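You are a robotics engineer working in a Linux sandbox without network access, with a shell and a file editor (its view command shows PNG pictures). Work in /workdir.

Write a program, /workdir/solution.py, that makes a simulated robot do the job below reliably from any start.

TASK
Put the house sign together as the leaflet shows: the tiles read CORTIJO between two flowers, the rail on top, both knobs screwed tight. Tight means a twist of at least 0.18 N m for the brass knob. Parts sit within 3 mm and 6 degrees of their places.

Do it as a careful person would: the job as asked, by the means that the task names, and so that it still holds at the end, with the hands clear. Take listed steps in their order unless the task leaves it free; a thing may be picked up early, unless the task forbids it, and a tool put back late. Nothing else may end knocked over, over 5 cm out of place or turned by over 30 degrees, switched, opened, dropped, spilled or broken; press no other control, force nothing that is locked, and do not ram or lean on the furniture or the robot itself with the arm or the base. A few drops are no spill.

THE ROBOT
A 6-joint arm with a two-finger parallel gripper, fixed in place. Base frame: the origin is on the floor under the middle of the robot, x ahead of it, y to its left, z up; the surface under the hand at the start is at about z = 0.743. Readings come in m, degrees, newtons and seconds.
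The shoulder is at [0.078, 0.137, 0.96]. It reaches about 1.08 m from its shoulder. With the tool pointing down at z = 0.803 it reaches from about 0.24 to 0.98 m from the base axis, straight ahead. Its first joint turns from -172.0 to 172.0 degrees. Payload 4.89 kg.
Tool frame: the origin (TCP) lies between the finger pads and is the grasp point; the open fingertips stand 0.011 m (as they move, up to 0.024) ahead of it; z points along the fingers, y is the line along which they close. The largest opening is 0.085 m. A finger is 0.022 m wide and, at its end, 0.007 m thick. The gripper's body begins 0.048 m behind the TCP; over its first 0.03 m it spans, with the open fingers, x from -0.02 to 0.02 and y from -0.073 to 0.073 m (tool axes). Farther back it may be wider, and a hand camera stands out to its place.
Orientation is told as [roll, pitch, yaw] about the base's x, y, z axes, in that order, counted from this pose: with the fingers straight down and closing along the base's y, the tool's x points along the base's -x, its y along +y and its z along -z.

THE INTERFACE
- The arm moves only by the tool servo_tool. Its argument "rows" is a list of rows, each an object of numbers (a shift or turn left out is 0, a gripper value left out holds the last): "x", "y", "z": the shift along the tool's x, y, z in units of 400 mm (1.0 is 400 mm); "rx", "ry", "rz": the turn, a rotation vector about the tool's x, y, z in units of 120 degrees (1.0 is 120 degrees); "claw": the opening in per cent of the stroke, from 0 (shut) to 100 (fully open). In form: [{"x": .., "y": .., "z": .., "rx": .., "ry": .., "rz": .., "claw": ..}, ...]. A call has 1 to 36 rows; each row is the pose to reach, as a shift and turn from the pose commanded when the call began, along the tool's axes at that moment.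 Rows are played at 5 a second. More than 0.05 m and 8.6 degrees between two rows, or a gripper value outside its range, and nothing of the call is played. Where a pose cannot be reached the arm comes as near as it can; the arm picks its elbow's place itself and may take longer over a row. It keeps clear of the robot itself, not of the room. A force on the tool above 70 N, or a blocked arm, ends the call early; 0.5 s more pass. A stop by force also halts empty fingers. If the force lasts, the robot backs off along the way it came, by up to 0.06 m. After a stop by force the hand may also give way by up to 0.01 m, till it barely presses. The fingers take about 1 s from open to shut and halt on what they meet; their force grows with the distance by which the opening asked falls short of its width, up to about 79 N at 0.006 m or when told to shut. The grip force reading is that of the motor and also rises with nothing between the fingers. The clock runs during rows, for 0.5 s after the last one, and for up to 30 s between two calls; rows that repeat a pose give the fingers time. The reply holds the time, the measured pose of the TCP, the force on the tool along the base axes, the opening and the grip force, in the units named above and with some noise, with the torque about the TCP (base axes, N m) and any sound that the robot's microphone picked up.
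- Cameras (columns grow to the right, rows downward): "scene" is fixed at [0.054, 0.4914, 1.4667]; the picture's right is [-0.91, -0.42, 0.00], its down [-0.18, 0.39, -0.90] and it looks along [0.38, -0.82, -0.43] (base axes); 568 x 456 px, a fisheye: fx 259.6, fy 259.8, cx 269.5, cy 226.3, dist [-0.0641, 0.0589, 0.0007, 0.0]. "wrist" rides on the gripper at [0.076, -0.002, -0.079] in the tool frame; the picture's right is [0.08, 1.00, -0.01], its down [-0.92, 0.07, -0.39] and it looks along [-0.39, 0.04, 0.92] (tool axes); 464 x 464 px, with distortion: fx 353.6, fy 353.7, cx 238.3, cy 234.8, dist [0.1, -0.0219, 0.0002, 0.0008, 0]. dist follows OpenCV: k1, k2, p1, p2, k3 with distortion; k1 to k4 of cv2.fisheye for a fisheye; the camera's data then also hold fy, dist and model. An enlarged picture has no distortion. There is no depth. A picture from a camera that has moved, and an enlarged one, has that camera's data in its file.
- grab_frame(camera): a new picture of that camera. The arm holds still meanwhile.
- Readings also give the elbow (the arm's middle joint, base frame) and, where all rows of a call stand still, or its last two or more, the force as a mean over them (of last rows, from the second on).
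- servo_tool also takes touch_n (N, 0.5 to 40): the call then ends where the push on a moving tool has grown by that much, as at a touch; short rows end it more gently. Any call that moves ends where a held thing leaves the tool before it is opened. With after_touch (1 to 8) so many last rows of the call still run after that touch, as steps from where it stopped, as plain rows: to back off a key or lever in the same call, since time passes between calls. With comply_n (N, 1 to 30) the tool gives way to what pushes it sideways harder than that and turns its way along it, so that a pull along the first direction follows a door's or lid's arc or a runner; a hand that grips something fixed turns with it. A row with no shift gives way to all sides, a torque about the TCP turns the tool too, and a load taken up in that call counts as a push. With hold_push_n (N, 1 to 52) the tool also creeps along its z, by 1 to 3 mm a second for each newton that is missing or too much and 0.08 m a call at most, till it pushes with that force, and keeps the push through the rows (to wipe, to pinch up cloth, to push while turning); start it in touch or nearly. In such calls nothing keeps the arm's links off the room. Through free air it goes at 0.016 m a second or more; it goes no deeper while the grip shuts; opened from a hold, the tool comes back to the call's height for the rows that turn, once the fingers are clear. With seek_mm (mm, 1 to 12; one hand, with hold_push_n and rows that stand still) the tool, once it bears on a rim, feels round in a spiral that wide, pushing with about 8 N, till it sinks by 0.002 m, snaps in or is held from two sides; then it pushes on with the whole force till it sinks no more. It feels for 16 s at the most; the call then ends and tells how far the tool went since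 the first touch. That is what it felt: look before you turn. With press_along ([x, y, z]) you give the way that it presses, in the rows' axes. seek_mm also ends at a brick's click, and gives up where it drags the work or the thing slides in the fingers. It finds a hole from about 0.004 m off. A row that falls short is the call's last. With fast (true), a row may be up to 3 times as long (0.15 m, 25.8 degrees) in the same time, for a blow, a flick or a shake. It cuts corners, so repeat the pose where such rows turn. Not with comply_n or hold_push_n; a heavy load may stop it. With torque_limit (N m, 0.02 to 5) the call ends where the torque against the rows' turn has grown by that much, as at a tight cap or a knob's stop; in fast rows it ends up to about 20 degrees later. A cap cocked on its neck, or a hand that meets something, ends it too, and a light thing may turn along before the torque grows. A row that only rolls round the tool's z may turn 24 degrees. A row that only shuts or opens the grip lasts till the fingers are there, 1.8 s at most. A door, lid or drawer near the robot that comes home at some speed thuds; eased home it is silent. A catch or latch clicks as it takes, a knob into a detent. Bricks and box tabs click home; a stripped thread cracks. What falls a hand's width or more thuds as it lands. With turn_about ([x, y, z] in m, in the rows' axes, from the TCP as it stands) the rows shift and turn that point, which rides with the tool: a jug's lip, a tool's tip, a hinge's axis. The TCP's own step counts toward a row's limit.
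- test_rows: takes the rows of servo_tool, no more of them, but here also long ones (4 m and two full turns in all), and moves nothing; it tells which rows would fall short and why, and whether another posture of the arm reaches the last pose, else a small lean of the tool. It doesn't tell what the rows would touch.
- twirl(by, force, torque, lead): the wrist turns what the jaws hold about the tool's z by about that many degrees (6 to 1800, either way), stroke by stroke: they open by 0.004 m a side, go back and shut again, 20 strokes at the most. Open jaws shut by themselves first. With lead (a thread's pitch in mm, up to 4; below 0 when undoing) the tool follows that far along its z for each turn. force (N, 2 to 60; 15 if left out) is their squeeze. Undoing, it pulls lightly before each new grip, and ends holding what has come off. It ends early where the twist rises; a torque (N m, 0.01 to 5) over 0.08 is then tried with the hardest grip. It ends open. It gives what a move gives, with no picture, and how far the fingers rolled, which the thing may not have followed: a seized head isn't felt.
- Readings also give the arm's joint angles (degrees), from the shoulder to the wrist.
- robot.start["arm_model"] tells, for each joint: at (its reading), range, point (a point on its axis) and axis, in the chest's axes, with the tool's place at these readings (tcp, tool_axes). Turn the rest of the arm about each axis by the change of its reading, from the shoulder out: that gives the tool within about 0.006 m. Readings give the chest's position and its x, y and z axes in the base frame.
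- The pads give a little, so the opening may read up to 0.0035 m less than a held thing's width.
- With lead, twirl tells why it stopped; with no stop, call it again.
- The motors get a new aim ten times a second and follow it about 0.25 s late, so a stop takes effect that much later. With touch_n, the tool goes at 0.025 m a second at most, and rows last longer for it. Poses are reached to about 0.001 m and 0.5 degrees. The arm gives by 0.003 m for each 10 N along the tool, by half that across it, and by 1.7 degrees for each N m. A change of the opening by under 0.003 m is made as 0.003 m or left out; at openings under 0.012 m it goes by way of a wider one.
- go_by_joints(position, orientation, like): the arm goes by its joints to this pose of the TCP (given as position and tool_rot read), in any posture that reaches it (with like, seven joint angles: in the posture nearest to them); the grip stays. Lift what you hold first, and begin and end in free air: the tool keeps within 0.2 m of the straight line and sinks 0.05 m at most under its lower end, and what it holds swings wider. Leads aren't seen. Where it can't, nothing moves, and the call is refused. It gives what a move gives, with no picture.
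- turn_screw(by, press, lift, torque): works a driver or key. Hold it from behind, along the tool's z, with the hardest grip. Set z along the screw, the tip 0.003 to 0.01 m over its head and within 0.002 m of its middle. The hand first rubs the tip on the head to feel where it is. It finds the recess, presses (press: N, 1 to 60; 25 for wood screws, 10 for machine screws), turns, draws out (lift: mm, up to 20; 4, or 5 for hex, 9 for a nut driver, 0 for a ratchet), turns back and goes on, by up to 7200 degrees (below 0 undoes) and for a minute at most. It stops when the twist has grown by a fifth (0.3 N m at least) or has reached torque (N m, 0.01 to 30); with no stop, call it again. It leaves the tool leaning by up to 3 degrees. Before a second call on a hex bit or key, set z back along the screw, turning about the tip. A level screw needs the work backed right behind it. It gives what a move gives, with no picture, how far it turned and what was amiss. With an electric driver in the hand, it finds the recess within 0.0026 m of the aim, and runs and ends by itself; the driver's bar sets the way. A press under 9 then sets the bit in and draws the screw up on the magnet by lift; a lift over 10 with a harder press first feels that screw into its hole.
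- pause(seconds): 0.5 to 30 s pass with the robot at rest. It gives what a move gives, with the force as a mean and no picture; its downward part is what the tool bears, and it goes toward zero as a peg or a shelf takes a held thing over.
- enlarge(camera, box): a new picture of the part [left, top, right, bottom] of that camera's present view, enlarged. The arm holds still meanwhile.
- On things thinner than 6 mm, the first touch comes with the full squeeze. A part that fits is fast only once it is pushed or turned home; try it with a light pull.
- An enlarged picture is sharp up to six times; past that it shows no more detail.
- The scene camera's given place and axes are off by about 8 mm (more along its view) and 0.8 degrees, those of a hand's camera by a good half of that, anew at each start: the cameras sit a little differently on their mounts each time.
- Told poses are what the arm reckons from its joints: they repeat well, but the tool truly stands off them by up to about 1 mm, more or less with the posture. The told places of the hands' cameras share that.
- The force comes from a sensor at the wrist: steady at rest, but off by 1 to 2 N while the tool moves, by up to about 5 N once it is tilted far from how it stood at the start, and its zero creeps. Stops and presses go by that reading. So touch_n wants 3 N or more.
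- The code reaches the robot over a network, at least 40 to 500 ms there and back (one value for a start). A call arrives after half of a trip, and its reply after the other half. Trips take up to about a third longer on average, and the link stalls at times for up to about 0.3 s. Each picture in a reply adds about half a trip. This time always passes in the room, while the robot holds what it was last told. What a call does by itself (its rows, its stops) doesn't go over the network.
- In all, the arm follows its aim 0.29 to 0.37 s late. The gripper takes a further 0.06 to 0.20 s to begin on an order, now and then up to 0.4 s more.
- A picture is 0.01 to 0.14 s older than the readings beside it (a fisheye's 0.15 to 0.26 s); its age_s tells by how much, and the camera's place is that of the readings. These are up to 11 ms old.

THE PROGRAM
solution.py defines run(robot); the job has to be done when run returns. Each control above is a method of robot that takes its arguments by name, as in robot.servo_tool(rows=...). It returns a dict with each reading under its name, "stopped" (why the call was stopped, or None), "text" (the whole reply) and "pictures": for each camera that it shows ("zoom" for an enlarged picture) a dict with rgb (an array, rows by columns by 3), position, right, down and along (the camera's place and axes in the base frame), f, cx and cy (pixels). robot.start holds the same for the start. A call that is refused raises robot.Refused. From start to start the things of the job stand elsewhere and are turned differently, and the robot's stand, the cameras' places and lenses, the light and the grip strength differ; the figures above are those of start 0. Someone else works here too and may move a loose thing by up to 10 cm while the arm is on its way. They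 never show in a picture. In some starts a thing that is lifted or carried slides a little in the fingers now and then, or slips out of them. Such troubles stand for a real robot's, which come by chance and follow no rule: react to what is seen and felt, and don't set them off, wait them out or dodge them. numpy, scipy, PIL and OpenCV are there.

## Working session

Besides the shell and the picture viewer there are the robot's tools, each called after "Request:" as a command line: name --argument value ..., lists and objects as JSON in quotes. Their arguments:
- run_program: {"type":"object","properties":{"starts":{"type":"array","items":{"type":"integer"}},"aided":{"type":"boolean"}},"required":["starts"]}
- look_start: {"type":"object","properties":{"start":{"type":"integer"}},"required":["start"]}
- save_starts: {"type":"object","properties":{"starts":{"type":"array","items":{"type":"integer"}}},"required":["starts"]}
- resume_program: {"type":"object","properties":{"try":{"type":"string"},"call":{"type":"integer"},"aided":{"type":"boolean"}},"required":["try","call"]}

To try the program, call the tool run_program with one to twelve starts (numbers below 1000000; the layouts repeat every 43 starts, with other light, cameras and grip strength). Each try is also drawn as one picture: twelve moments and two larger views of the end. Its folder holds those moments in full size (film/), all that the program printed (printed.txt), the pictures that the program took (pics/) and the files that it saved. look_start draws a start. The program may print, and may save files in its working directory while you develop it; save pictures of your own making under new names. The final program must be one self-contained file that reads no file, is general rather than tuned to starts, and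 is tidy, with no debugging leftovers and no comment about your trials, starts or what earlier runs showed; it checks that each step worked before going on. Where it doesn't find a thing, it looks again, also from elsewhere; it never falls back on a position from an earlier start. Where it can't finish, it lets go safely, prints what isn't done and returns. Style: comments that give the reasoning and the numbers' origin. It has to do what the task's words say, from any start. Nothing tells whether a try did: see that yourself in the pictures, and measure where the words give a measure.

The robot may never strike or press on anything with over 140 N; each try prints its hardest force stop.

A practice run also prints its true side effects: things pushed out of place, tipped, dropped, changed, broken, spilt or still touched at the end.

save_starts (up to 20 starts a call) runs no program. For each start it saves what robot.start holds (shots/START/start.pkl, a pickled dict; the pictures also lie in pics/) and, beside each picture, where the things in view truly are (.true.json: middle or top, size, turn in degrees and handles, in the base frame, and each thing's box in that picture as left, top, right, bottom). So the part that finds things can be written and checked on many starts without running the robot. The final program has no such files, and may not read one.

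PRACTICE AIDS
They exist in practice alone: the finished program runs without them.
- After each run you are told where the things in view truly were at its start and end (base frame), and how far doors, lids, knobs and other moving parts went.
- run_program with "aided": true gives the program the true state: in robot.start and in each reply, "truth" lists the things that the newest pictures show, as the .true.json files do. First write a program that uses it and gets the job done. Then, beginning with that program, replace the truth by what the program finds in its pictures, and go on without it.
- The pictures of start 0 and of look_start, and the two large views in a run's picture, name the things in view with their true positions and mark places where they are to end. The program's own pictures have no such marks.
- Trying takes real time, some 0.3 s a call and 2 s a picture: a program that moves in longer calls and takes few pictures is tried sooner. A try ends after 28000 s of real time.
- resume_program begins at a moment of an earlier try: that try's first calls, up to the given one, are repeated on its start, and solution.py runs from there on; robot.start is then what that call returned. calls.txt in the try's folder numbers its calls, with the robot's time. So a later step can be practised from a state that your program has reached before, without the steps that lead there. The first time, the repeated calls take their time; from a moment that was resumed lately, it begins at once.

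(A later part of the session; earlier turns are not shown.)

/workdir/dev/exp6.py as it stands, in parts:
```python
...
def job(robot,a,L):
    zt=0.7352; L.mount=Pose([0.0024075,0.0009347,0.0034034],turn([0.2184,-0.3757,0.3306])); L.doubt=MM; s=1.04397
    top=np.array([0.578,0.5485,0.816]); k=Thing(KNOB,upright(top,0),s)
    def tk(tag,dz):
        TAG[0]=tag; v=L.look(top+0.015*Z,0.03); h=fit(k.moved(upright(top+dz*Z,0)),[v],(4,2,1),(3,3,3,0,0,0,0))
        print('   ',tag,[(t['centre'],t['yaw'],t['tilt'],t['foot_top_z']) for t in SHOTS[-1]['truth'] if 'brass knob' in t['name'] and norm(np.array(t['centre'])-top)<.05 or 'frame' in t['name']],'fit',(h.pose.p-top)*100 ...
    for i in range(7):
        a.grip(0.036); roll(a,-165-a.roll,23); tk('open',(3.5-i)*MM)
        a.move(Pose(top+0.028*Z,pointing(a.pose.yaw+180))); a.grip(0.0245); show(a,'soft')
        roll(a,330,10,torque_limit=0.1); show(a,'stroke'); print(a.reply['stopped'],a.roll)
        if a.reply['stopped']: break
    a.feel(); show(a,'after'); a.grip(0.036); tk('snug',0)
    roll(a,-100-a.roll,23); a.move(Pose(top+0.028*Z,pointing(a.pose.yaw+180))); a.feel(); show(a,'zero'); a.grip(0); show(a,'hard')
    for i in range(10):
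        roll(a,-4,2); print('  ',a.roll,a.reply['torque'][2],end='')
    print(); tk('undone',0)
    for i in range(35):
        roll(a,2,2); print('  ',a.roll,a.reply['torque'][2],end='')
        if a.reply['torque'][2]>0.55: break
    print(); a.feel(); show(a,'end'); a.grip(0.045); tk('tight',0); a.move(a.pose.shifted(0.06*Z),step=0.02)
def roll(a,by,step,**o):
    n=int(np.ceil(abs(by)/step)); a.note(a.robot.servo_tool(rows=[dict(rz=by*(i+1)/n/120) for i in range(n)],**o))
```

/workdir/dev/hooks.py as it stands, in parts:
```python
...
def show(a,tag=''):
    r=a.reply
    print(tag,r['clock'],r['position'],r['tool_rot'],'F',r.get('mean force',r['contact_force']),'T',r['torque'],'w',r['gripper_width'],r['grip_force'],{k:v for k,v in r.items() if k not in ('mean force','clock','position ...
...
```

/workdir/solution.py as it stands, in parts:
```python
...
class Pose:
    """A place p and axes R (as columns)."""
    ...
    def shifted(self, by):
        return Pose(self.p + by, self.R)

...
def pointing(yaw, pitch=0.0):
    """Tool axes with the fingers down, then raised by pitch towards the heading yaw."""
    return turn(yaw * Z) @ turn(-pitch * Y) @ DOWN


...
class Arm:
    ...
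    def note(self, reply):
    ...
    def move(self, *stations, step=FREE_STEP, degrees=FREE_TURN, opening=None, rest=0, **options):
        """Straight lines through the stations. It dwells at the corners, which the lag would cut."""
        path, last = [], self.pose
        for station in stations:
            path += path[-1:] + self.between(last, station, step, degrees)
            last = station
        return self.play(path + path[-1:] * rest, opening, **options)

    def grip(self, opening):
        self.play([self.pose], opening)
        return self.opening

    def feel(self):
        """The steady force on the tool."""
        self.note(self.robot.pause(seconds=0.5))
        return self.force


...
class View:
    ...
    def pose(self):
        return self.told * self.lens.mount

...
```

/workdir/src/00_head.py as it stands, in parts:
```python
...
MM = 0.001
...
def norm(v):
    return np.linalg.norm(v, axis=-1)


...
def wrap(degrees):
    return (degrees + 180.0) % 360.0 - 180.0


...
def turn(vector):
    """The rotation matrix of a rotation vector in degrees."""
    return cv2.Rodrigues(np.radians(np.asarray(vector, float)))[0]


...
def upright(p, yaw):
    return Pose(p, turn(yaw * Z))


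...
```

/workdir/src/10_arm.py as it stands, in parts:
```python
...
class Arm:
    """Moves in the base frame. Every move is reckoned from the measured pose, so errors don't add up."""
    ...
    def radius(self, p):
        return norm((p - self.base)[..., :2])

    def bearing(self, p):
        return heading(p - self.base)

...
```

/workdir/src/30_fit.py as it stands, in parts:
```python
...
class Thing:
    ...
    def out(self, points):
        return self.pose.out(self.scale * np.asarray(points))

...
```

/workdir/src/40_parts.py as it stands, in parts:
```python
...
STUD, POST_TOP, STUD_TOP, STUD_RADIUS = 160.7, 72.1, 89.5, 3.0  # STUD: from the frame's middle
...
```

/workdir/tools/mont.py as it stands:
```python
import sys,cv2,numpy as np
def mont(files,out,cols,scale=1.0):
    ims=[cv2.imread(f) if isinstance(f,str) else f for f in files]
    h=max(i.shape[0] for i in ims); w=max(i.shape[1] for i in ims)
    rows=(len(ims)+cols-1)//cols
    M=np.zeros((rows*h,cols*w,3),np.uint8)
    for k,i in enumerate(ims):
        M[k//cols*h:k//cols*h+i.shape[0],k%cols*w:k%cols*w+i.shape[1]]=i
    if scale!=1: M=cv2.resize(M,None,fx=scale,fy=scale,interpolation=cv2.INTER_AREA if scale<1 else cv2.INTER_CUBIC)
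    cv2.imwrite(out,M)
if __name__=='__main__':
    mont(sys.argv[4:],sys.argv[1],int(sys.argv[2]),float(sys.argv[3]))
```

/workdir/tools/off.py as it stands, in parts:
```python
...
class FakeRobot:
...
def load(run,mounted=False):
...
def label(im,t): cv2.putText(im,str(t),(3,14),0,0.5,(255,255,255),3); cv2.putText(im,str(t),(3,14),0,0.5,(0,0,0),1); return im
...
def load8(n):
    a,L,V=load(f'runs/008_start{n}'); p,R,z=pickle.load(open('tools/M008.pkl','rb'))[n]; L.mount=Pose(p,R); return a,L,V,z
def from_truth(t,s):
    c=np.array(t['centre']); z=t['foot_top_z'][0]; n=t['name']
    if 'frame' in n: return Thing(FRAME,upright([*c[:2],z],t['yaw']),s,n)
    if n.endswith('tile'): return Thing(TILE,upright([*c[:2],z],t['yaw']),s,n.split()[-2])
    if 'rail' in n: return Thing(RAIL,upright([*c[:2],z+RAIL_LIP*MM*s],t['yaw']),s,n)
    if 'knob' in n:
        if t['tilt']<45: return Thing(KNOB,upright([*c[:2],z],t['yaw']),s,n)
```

```bash
cd /workdir && cut -c1-230 runs/014_start6/printed.txt | head -16; cat tools/refine.py | head -70
```

```text
    open [([0.475, 0.681, 0.782], 128.0, 0, [0.735, 0.828]), ([0.578, 0.548, 0.837], -51.0, 0, [0.82, 0.854])] fit [-0.11   -0.5734  3.0419] 0.96
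soft 603.3 [0.578, 0.5484, 0.8434] [-0.1, -0.2, -158.8] F [-0.33, 0.8, -0.22] T [-0.08, -0.02, -0.03] w 0.0255 4.7 
stroke 610.7 [0.578, 0.5483, 0.8427] [-0.3, -0.2, -128.6] F [-0.3, 0.1, -3.2] T [-0.08, -0.05, 0.0] w 0.0255 4.7 
None 164.9
    open [([0.475, 0.681, 0.782], 128.0, 0, [0.735, 0.828]), ([0.578, 0.548, 0.836], -20.0, 0, [0.819, 0.853])] fit [-0.4597 -0.7076  2.1171] 0.96
soft 618.4 [0.5781, 0.5484, 0.8436] [0.2, 0.2, -158.8] F [-0.26, 0.57, -0.02] T [-0.03, 0.04, -0.02] w 0.0255 6.4 
stroke 625.8 [0.578, 0.5484, 0.8425] [0.2, -0.2, -128.5] F [-0.2, 0.2, -2.9] T [-0.07, -0.05, -0.03] w 0.0255 6.5 
None 165.0
    open [([0.475, 0.681, 0.782], 128.0, 0, [0.735, 0.828]), ([0.578, 0.548, 0.835], 11.0, 0, [0.818, 0.852])] fit [-0.396  -0.9917  0.8716] 0.95
soft 633.2 [0.5782, 0.5483, 0.8433] [0.0, -0.1, -158.7] F [-0.23, 1.18, -0.12] T [-0.08, -0.02, -0.04] w 0.0255 4.7 
stroke 641.5 [0.578, 0.5483, 0.8427] [-0.3, -0.2, -128.8] F [0.0, -0.2, -3.3] T [-0.04, -0.03, -0.02] w 0.0255 4.6 
None 165.1
    open [([0.475, 0.681, 0.782], 128.0, 0, [0.735, 0.828]), ([0.578, 0.548, 0.834], 41.0, 0, [0.817, 0.851])] fit [-0.5081 -0.992   0.1966] 0.95
soft 649.6 [0.5778, 0.548, 0.8445] [-0.2, 0.1, -158.8] F [-0.01, 0.32, -0.1] T [-0.05, -0.02, -0.05] w 0.026 16.8 
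stroke 654.4 [0.5781, 0.5481, 0.8441] [0.1, -0.3, 21.2] F [-0.5, 0.6, -0.1] T [-0.08, -0.04, -0.02] w 0.026 15.1 {'stopped in row 19': 'the held thing left the tool; the commanded pose is now the measured one'}
stopped in row 19: the held thing left the tool; the commanded pose is now the measured one 15.2
import sys; sys.path.insert(0,'tools')
from off import *
import off
def refine(make,c,inst,freedom,its=4,reach=(2,1.5,1,1),prior=None):
    """inst: list of (thing, views, others); joint step on constants c (dict) and poses"""
    keys=list(c); K=len(keys); free=np.flatnonzero(freedom); F=len(free)
    for it in range(its):
        sh=make(**c); shs=[make(**{**c,k:c[k]+0.02}) for k in keys]; rows=[];rhs=[]
        for i,(t,views,others) in enumerate(inst):
            t.shape=sh; fit(t,views,(reach[it]*1.5,1.2),freedom,others)
            for v in views:
                P=Probes(t,[v],reach[it]*MM,[o for o in others if o is not t])
                if P.count<3: continue
                o,h=P.peaks(np.zeros(P.count),P.tolerance()*reach[it]); J=np.zeros((P.count,K+F*len(inst)))
                lev=P.points-t.pose.p
                J[:,K+F*i:K+F*i+F]=np.c_[P.normals,np.cross(lev,P.normals)*10,(lev*P.normals).sum(1)*10][:,free]
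                for k in range(K):
                    Q=t.out(shs[k].edges(t.into(v.pose.p))[0]); d=Q[None]-P.points[:,None]; d=d[np.arange(P.count),norm(d).argmin(1)]
                    J[:,k]=np.where(norm(d)<0.0002,(d*P.normals).sum(1)/0.02/MM,0)
                w=h*MM/np.sqrt(P.tolerance()**2+o**2/reach[it]**2); rows.append(J*w[:,None]); rhs.append(o/MM*w)
        n=rows[0].shape[1]; A=np.concatenate(rows+[np.eye(n)*0.7]); b=np.concatenate(rhs+[np.zeros(n)]); x=np.linalg.lstsq(A,b,rcond=None)[0]
        sd=np.sqrt(np.diag(np.linalg.inv(A.T@A)))
        for k in range(K): c[keys[k]]+=x[k]
    print({k:'%.2f(%.2f)'%(c[k],sd[i]) for i,k in enumerate(keys)},[('%.2f'%t.match,'%.3f'%t.scale) for t,_,_ in inst][:8]); return c
def old7():
    a=Arm(FakeRobot(1));L=Lens(a);V=[]
    for s in pickle.load(open('runs/007_start1/shots.pkl','rb')):
        v=View(s,L,Pose(s['tcp'],s['R']),0.0851);v.tag=s['tag'];v.truth=s['truth'];V.append(v)
    L.bracket=V[0].tool.inverse()*V[0].told
    z=calibrate(L,[v for v in V if v.tag=='cal'],[.62,.15],.735); print(z); return a,L,V,z
if __name__=='__main__':
  FR=[];TI=[];RA=[];KN=[]
  for n in (1,0,2,4,6,10,16):
    a,L,V,z=load8(n) if n!=1 else old7(); TT=truths(V); s=[t for t in TT if 'frame' in t['name']][0]['size'][0]/.385
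    S=[v for v in V if v.tag in('survey','holder','knob','frame','pocket','cal')]
    z0=[t for t in TT if 'frame' in t['name']][0]['foot_top_z'][0]
    things=[x for x in (from_truth(t,s) for t in TT if 'size' in t) if x]
    for t in things: t.pose=t.pose.shifted((z-z0)*Z)
    KV=[v for v in V if v.tag=='knob']
    for t in TT:
        if 'knob' in t['name'] and t['tilt']>45 and n!=1:
            c=[fit(Thing(KNOB,Pose(np.r_[t['centre'][:2],z+12.3*MM*s]-16.5*MM*s*towards(y),turn(y*Z)@turn(90*Y)),s),KV,(4,2,1)) for y in range(0,360,20)]
            things.append(max(c,key=lambda t:t.match)); print('lying',t['yaw'],heading(things[-1].pose.R[:,2]),things[-1].match)
    for t in things:
        if t.shape is FRAME: FR.append((t,S,things))
        if n==1: continue
        if t.shape is TILE: TI.append((t,[v for v in V if v.tag in('holder','survey')],things))
        if t.shape is RAIL: RA.append((t,S,things))
        if t.shape is KNOB: KN.append((t,KV,[]))
  def knob(r0,z1,z2,r2,z3,z4,r4,z5,r5,z6,r6,z7,r7): return KnobShape([(0,r0),(z1,r0),(z2,r2),(z3,r2),(z4,r4),(z5,r5),(z6,r6),(z7,r7)])
  refine(knob,dict(r0=9.1,z1=5,z2=8,r2=12.3,z3=17,z4=22,r4=8.6,z5=24.5,r5=3.6,z6=28,r6=4.8,z7=33,r7=1.1),KN,(10,10,0,0,0,5,0))
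  mont([draw(v,[t])[:330,60:390] for t,vs,_ in KN for v in vs if norm(v.project(t.pose.p)-232)<200 and abs(t.pose.R[2,2])<.5],'pics/m1.png',4,1.3)
  def tile(w,t,h):
    off.TILE_WIDTH,off.TILE_THICK,off.TILE_HEIGHT=w,t,h; return tile_shape()
  refine(tile,dict(w=30.6,t=7.5,h=60.),TI[::2],ON_TABLE)
  def frame(px,py,pz,st,pw,pt,bz,by,fz,fy):
    plate=box(px,py,(0,pz)); posts=[box((e*st-pw,e*st+pw),pw,(8,pt)) for e in(-1,1)]
    L=[(np.array([-148,y,z])*MM,np.array([148,y,z])*MM) for y,z in((by,bz),(fy,fz))]
    return Shape([plate,*posts,*FRAME.boxes[3:-2],box(150,(-5.9,-4),(8,21)),box(150,(4,5.9),(8,35))],joined(strokes(box_lines(plate,False)+L,5.1*MM),*[strokes(box_lines(p,False),3.1*MM) for p in posts]))
  refine(frame,dict(px=177.,py=35.,pz=6.,st=160.4,pw=8.,pt=72.,bz=37.,by=6.5,fz=22.5,fy=-6.5),FR,ON_TABLE)
  def rail(l,w,t,st,r):
    bar=box(l,w,(0,t))
    return Shape([bar],joined(strokes(box_lines(bar,False),4.1*MM),*[ring(np.array([e*st,0,t])*MM,r*MM,14) for e in(-1,1)]))
  refine(rail,dict(l=171.6,w=9.,t=8.,st=160.4,r=3.8),RA,ON_TABLE)
```

```bash
cd /workdir && tail -1 runs/014_start6/calls.txt; python3 - <<'E'
s=open('dev/exp6.py').read()
i=s.index("    for i in range(7):"); j=s.index("def roll")
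s=s[:i]+'''    roll(a,-165-a.roll,23); a.move(Pose(top+0.028*Z,pointing(a.pose.yaw+180)),step=0.02); a.feel(); show(a,'zero'); a.grip(0); show(a,'hard')
    roll(a,130,5,torque_limit=0.1); show(a,'pre')
    for i in range(40):
        roll(a,1.5,2); print('  ',a.roll,a.reply['torque'][2],end='')
        if a.reply['torque'][2]>0.5: break
    print(); a.feel(); show(a,'end'); a.note(robot.pause(seconds=3)); show(a,'later'); tk('tight',0)
    for i in range(12):
        roll(a,-1.5,2); print('  ',a.roll,a.reply['torque'][2],end='')
    print(); tk('undone',0)
    for g,st,lim in ((0.0245,10,0.1),(0.0245,23,0.1),(0,3,0.1)):
        a.grip(0); roll(a,-80,6); a.grip(0.036); a.grip(g); show(a,'soft')
        roll(a,min(36*st,160),st,torque_limit=lim); show(a,'stroke'); print(a.roll); tk('after',0)
    a.grip(0.045); a.move(a.pose.shifted(0.06*Z),step=0.02)
'''+s[j:]
open('dev/exp7.py','w').write(s)
E
cat src/*.py dev/hooks.py dev/exp7.py > solution.py
```

```text
403 715.0 s servo_tool
```

Request:
resume_program --try "014_start6" --call 403 --aided true

```text
start 6: the program ran to its end; ended at 822 s after 80 calls; force stops 0; side effects: none; picture: runs/015_start6/film.png
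truly, at the start (base frame, m): iron sign frame middle [0.475, 0.682, 0.782], turned 128.0 degrees; flower tile middle [0.584, 0.296, 0.772], turned 122.0 degrees; letter c tile middle [0.205, 0.67, 0.772], turned 135.0 degrees; letter o tile middle [0.305, 0.559, 0.772], turned -48.0 degrees; letter r tile middle [0.336, 0.525, 0.772], turned 135.0 degrees; letter t tile middle [0.215, 0.625, 0.772], turned -48.0 degrees; letter i tile middle [0.626, 0.258, 0.772], turned 116.0 degrees; letter j tile middle [0.549, 0.371, 0.772], turned 117.0 degrees; letter o tile middle [0.588, 0.337, 0.772], turned 117.0 degrees; flower tile middle [0.274, 0.593, 0.772], turned -48.0 degrees; top rail middle [0.322, 0.67, 0.742], turned -32.0 degrees; brass knob middle [0.749, 0.401, 0.752], turned -37.0 degrees; long tile holder middle [0.274, 0.593, 0.743], turned -48.0 degrees
truly, at the end (base frame, m): iron sign frame middle [0.476, 0.681, 0.782], turned 128.0 degrees; flower tile middle [0.561, 0.57, 0.779], turned 128.0 degrees; letter c tile middle [0.54, 0.598, 0.779], turned 128.0 degrees; letter o tile middle [0.519, 0.626, 0.779], turned 128.0 degrees; letter r tile middle [0.497, 0.653, 0.779], turned 128.0 degrees; letter t tile middle [0.476, 0.681, 0.779], turned 128.0 degrees; letter i tile middle [0.455, 0.708, 0.779], turned 128.0 degrees; letter j tile middle [0.433, 0.736, 0.779], turned 128.0 degrees; letter o tile middle [0.412, 0.764, 0.779], turned 128.0 degrees; flower tile middle [0.391, 0.791, 0.779], turned 128.0 degrees; top rail middle [0.476, 0.681, 0.809], turned -52.0 degrees; brass knob middle [0.578, 0.548, 0.833], turned 49.0 degrees; sign leaflet middle [0.699, 0.727, 0.872], turned -42.0 degrees; short tile holder middle [0.598, 0.317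, 0.743], turned -64.0 degrees; long tile holder middle [0.274, 0.592, 0.743], turned -48.0 degrees
-22.9 -0.01   -21.5 0.0   -20.0 -0.01   -18.4 -0.01   -16.8 -0.01   -15.6 -0.02   -14.0 -0.01   -12.4 -0.01   -11.2 -0.01   -9.6 -0.01   -8.0 0.0   -6.5 0.03   -5.0 -0.01   -3.6 0.0   -2.2 -0.06   -0.7 -0.08   0.7 0.05   2.4 0.09   3.9 0.09   5.5 -0.16   6.8 0.18   8.0 0.01   9.5 0.01   11.3 0.29   12.4 0.32   14.0 0.37   15.4 0.23   16.9 0.3   18.2 0.48   19.5 0.5   21.1 0.58
end 767.7 [0.5774, 0.5478, 0.8434] [0.2, -0.2, 14.9] F [-0.66, -0.44, -3.65] T [-0.26, -0.13, 0.51] w 0.0255 58.5 
later 771.4 [0.5774, 0.5479, 0.8434] [0.2, -0.2, 14.6] F [-0.16, 0.15, -3.74] T [0.14, 0.39, 0.08] w 0.0255 58.5 
    tight [([0.476, 0.681, 0.782], 127.0, 0, [0.735, 0.828]), ([0.578, 0.548, 0.833], 29.0, 0, [0.816, 0.85])] fit [ 0.2161  0.1603 -1.0377] 0.92
   21.5 -0.47   20.0 -0.51   18.3 -0.42   16.9 -0.36   15.2 -0.41   13.5 -0.36   11.7 -0.25   10.4 -0.26   8.8 -0.24   7.2 -0.21   5.7 -0.19   4.2 -0.01
    undone [([0.476, 0.681, 0.782], 128.0, 0, [0.735, 0.828]), ([0.578, 0.548, 0.833], 46.0, 0, [0.816, 0.85])] fit [ 0.8631  0.8423 -1.0424] 0.92
soft 792.2 [0.5777, 0.5482, 0.8437] [-0.3, -0.2, 112.4] F [-0.07, 0.2, -0.64] T [-0.05, 0.07, -0.04] w 0.0255 4.6 
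stroke 794.8 [0.5779, 0.548, 0.8435] [0.0, -0.3, 34.2] F [-0.2, 0.1, -0.9] T [-0.11, 0.02, -0.14] w 0.0255 5.5 {'stopped in row 10': 'the torque grew by the amount asked; the commanded pose is now the measured one'}
2.1
    after [([0.476, 0.681, 0.782], 128.0, 0, [0.735, 0.828]), ([0.578, 0.548, 0.833], 45.0, 0, [0.816, 0.85])] fit [ 0.3581  0.0237 -1.1396] 0.91
soft 803.0 [0.5777, 0.5481, 0.8437] [-0.4, -0.1, 114.4] F [0.31, 0.33, -0.78] T [-0.04, 0.02, -0.04] w 0.0255 4.4 
stroke 804.8 [0.578, 0.548, 0.8435] [-0.1, -0.2, 28.6] F [-0.3, -0.4, -0.3] T [-0.1, -0.01, -0.11] w 0.0255 6.5 {'stopped in row 6': 'the torque grew by the amount asked; the commanded pose is now the measured one'}
7.8
    after [([0.476, 0.681, 0.782], 128.0, 0, [0.735, 0.828]), ([0.578, 0.548, 0.833], 44.0, 0, [0.816, 0.85])] fit [ 0.5621  0.1598 -1.2065] 0.94
soft 812.9 [0.5776, 0.5482, 0.8438] [-0.4, 0.0, 109.0] F [0.32, 0.45, -0.34] T [-0.08, 0.06, -0.04] w 0.0255 58.6 
stroke 818.9 [0.5781, 0.5481, 0.8435] [-0.1, 0.0, 33.8] F [1.7, -1.1, -0.2] T [-0.26, 0.12, -0.14] w 0.0255 58.5 {'stopped in row 26': 'the torque grew by the amount asked; the commanded pose is now the measured one'}
2.6
    after [([0.476, 0.681, 0.782], 128.0, 0, [0.735, 0.828]), ([0.578, 0.548, 0.833], 49.0, 0, [0.816, 0.85])] fit [ 0.4563  0.0078 -0.8295] 0.92
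```

```bash
cd /workdir
cat > tools/lay.py <<'E'
import sys; sys.path.insert(0,'/workdir/tools')
from off import *
def layout(n):
    d={}
    for m in range(n,300,43):
        for f in glob.glob(f'/workdir/shots/{m}/pics/*.true.json'):
            J=json.load(open(f)); J=J if isinstance(J,list) else J.get('things',J)
            for t in J:
                if 'centre' in t and not any(t['name']==u['name'] and norm(np.array(t['centre'][:2])-u['centre'][:2])<0.008 for u in d.values()): d[len(d)]=t
    return list(d.values())
if __name__=='__main__':
    a=Arm(FakeRobot(0))
    for n in range(40):
        T=layout(n); g=lambda k:[t for t in T if k in t['name']]
        if not g('frame'): print(n,'none'); continue
        f=g('frame')[0]; s=f['size'][0]/.385; F=from_truth(f,s); st=a.radius(F.out([[-STUD*MM,0,0],[STUD*MM,0,0]]))
        rel=lambda t:(wrap(2*(t['yaw']-a.bearing(np.array(t['centre']))))/2)
        o='%2d fr %.2f %3d st %.2f'%(n,a.radius(F.pose.p),rel(f),st.max())
        for t in g('rail'): o+=' | rail %.2f %3d'%(a.radius(np.array(t['centre'])),rel(t))
        tl=[t for t in T if t['name'].endswith('tile')]
        if tl: t=max(tl,key=lambda t:a.radius(np.array(t['centre']))); o+=' | %d tile %.2f %3d'%(len(tl),a.radius(np.array(t['centre'])),rel(t))
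        o+=' | kn '+' '.join('%.2f%s'%(a.radius(np.array(t['centre'])),'L' if t['tilt']>45 else '') for t in g('brass knob'))
        print(o)
E
python3 tools/lay.py
```

```text
 0 fr 0.71   0 st 0.88 | rail 1.02  30 | 9 tile 0.93  37 | kn 0.83 0.87
 1 fr 0.66 -20 st 0.82 | rail 0.95  60 | 9 tile 0.93  60 | kn 0.72 0.70L
 2 fr 0.84  59 st 0.94 | rail 0.80  57 | 9 tile 0.70  30 | kn 0.72 0.82L
 3 fr 0.81  59 st 0.91 | rail 0.90  59 | 8 tile 0.82  43 | kn 0.77 0.66L
 4 fr 0.77 -45 st 0.88 | rail 0.98  17 | 9 tile 0.90  33 | kn 0.84 0.91
 5 fr 0.83  87 st 0.85 | rail 0.91  36 | 9 tile 0.76  43 | kn 0.67 0.74
 6 fr 0.80  69 st 0.87 | rail 0.72  79 | 9 tile 0.69  57 | kn 0.80 0.80
 7 fr 0.86  88 st 0.88 | rail 0.86  76 | 9 tile 0.70  62 | kn 0.63L 0.83
 8 fr 0.58 -39 st 0.70 | rail 0.90  63 | 9 tile 0.81  68 | kn 0.72 0.76L
 9 fr 0.85 -88 st 0.87 | rail 0.97  38 | 9 tile 0.80  24 | kn 0.73L 0.85
10 fr 0.70   1 st 0.85 | rail 1.01  56 | 9 tile 0.91  68 | kn 0.83 0.73
11 fr 0.70 -35 st 0.84 | rail 1.00  43 | 9 tile 0.87  20 | kn 0.80 0.73
12 fr 0.62 -34 st 0.76 | rail 0.87  39 | 9 tile 0.82  17 | kn 0.79L 0.72
13 fr 0.83  81 st 0.87 | rail 0.88  57 | 9 tile 0.71  72 | kn 0.78 0.78L
14 fr 0.86  68 st 0.94 | rail 0.88  53 | 9 tile 0.75  29 | kn 0.79 0.70
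15 fr 0.78 -84 st 0.81 | rail 0.95  71 | 9 tile 0.80  42 | kn 0.64 0.66L
16 fr 0.94  56 st 1.03 | rail 0.90  43 | 9 tile 0.89  24 | kn 0.74 0.66L
17 fr 0.86  75 st 0.91 | rail 0.76  81 | 9 tile 0.64  74 | kn 0.77 0.87L
18 fr 0.72 -41 st 0.85 | rail 1.03  24 | 9 tile 0.92  37 | kn 0.79 0.82
19 fr 0.83  72 st 0.90 | rail 0.91  51 | 9 tile 0.80  49 | kn 0.66 0.76L
20 fr 0.83  69 st 0.90 | rail 1.01  59 | 9 tile 0.73 -76 | kn 0.81 0.59
21 fr 0.72  -9 st 0.88 | rail 0.99  68 | 9 tile 0.92 -73 | kn 0.77 0.89
22 fr 0.84  74 st 0.90 | rail 0.87  55 | 9 tile 0.82  19 | kn 0.74
23 fr 0.68 -10 st 0.84 | rail 0.95  73 | 9 tile 0.92  42 | kn 0.63 0.66L
24 fr 0.62 -14 st 0.77 | rail 0.89  14 | 9 tile 0.76  50 | kn 0.68L 0.77
25 fr 0.86  73 st 0.92 | rail 0.94  31 | 9 tile 0.75  77 | kn 0.70 0.72L
26 fr 0.83  66 st 0.91 | rail 0.92  32 | 9 tile 0.65  61 | kn 0.70 0.70
27 fr 0.86  63 st 0.93 | rail 0.89  24 | 9 tile 0.81  29 | kn 0.79L 0.67
28 fr 0.84  82 st 0.87 | rail 0.97  34 | 9 tile 0.83  28 | kn 0.74L
29 fr 0.85  89 st 0.86 | rail 0.76  67 | 9 tile 0.70  83 | kn 0.88
30 fr 0.79  82 st 0.82 | rail 0.93  72 | 9 tile 0.68  -1 | kn 0.67L
31 fr 0.75 -38 st 0.88 | rail 0.95  53 | 9 tile 0.92  21 | kn 0.77L 0.88L
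32 fr 0.66 -15 st 0.83 | rail 0.94  22 | 9 tile 0.85  60 | kn 0.63 0.76L
33 fr 0.84  60 st 0.92 | rail 1.02  44 | 9 tile 0.95  -3 | kn 0.76L
34 fr 0.83  62 st 0.92 | rail 0.93  46 | 8 tile 0.76  49 | kn 0.84 0.75
35 fr 0.84  68 st 0.91 | rail 0.77  72 | 9 tile 0.66  51 | kn 0.64 0.81L
36 fr 0.70 -33 st 0.83 | rail 1.04  49 | 9 tile 0.92  45 | kn 0.89 0.74L
37 fr 0.68 -21 st 0.84 | rail 0.95  51 | 9 tile 0.76  52 | kn 0.78
38 fr 0.85  75 st 0.90 | rail 0.87  64 | 9 tile 0.83  48 | kn 0.75 0.78L
39 fr 0.84  80 st 0.88 | rail 1.02  21 | 9 tile 0.85  14 | kn 0.76 0.70L
```

```bash
cd /workdir && cat > /tmp/a.py <<'E'
import sys; sys.path.insert(0,'tools')
from lay import *
a=Arm(FakeRobot(0)); ims=[]
for n in (2,3,14,16,25,27,33,34,0,1,8,31):
    T=layout(n); f=[t for t in T if 'frame' in t['name']][0]; az=a.bearing(np.array(f['centre'])); R=turn((90-az)*Z)
    im=np.full((330,440,3),255,np.uint8); px=lambda p:(((np.asarray(p)-a.base)@R.T)[...,:2]*[340,-340]+[235,440]).astype(np.int32)
    for r in (.4,.5,.9): cv2.circle(im,tuple(px(a.base)),int(r*340),(200,200,200))
    cv2.line(im,tuple(px(a.base)),tuple(px(a.base+X*1.3)),(200,200,255))
    for t in T:
        if 'size' not in t: continue
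        c=np.array(t['centre']); P=upright(c,t['yaw']).out(np.array([[1,1,0],[1,-1,0],[-1,-1,0],[-1,1,0]])*t['size']/2); nm=t['name']
        col=(0,0,0) if 'frame' in nm else (255,0,0) if 'rail' in nm else (0,0,255) if nm.endswith('tile') else (0,160,220) if 'knob' in nm else (0,160,0) if 'holder' in nm else (150,150,150)
        cv2.polylines(im,[px(P)],True,col,1,cv2.LINE_AA)
    ims.append(label(im,n))
mont(ims,'/tmp/m.png',4)
E
python3 /tmp/a.py
```

```text
(no output)
```

View /tmp/m.png

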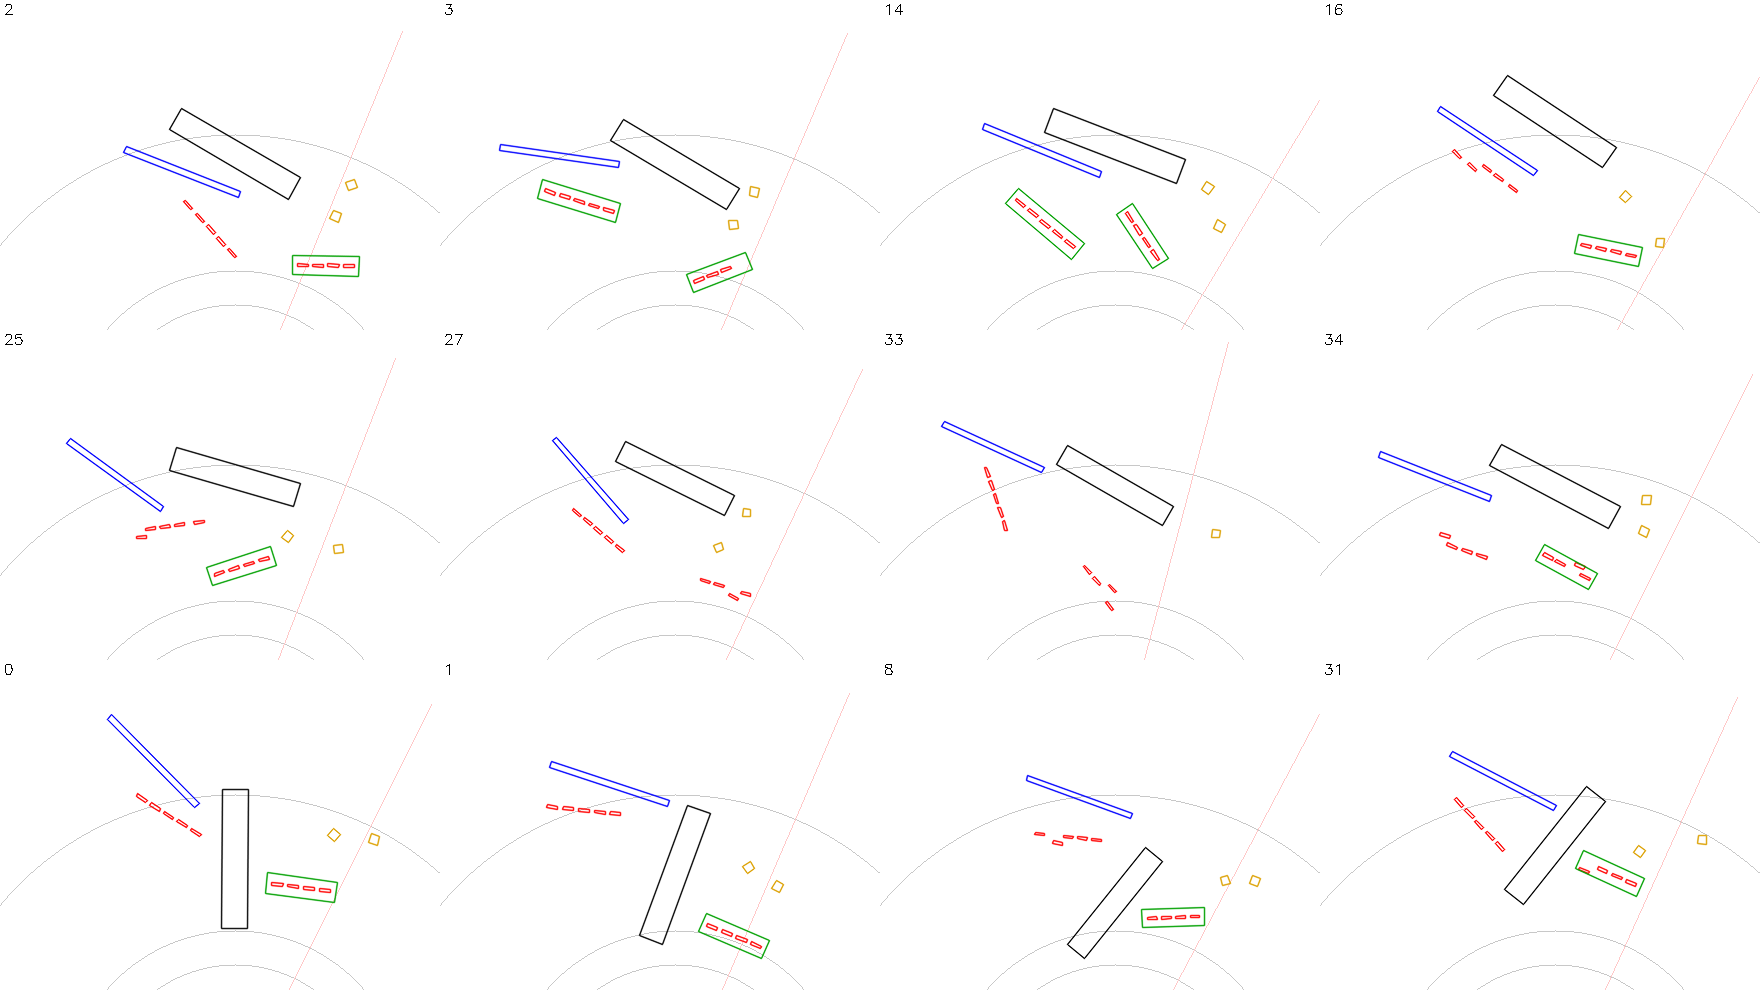

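```bash
cd /workdir && cat > /tmp/a.py <<'E'
import sys; sys.path.insert(0,'tools')
from lay import *
ims=[]
for n in (0,2,4,6,10,16):
    a,L,V,z=load8(n)
    ims+=[label(bgr(v),n) for v in V if v.tag=='pan']
mont(ims,'/tmp/m.png',6,0.6)
o=[]
for n in sorted(int(d) for d in os.listdir('shots')):
    if n%43>39: continue
    a=Arm(FakeRobot(n)); f=[t for t in layout(n%43) if 'frame' in t['name']][0]; az=a.bearing(np.array(f['centre']))
    o.append('%d:%d%+d r%.2f z%.2f'%(n,az,a.bearing(a.pose.p)-az,a.radius(a.pose.p),a.pose.p[2]))
print(' | '.join(o))
E
python3 /tmp/a.py
```

```text
0:26-18 r0.50 z1.03 | 1:23+9 r0.41 z1.00 | 2:22-38 r0.54 z0.99 | 3:22+54 r0.58 z1.10 | 4:25-15 r0.53 z1.01 | 5:15+20 r0.38 z1.05 | 6:58+35 r0.53 z1.00 | 7:0-39 r0.39 z1.06 | 8:28-31 r0.50 z1.04 | 9:13+19 r0.41 z1.02 | 10:18+12 r0.46 z1.05 | 11:34-4 r0.54 z1.04 | 12:32+1 r0.52 z1.03 | 13:9-24 r0.55 z1.09 | 14:31+27 r0.61 z1.02 | 15:15+19 r0.52 z1.00 | 16:29+12 r0.48 z1.06 | 17:-7-1 r0.50 z1.09 | 18:27+36 r0.43 z0.99 | 19:26+32 r0.49 z1.00 | 20:21-13 r0.55 z1.05 | 21:15-28 r0.52 z1.05 | 22:24-35 r0.57 z1.00 | 23:25+4 r0.54 z1.03 | 24:24+0 r0.51 z1.02 | 25:21-20 r0.57 z0.98 | 26:62+35 r0.58 z0.99 | 27:25+55 r0.53 z1.07 | 28:17+53 r0.57 z1.07 | 29:0-11 r0.41 z1.06 | 30:12+39 r0.52 z1.03 | 31:24-27 r0.56 z1.01 | 32:26-43 r0.47 z1.07 | 33:14-44 r0.47 z1.07 | 34:26-22 r0.57 z1.03 | 35:23-31 r0.50 z1.08 | 36:20-18 r0.50 z1.01 | 37:11+0 r0.55 z1.09 | 38:19-30 r0.54 z1.00 | 39:11+22 r0.42 z1.06 | 43:26-3 r0.57 z1.07 | 44:23+14 r0.52 z1.03 | 45:22-43 r0.56 z1.07 | 46:22+19 r0.47 z1.08 | 47:25+12 r0.43 z1.00 | 48:15-33 r0.54 z0.99 | 49:58+27 r0.47 z1.08 | 50:0+13 r0.51 z1.07 | 59:29+14 r0.42 z1.01 | 60:-7+5 r0.56 z1.02 | 86:26+41 r0.52 z1.00 | 87:23-36 r0.42 z1.01 | 88:22-24 r0.50 z1.08 | 102:29+42 r0.56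 z1.05 | 129:26+27 r0.45 z1.04 | 130:23-8 r0.50 z1.05 | 131:22-25 r0.52 z1.07 | 145:29-16 r0.50 z1.01 | 188:29-2 r0.53 z1.08 | 231:29+43 r0.49 z1.08
```

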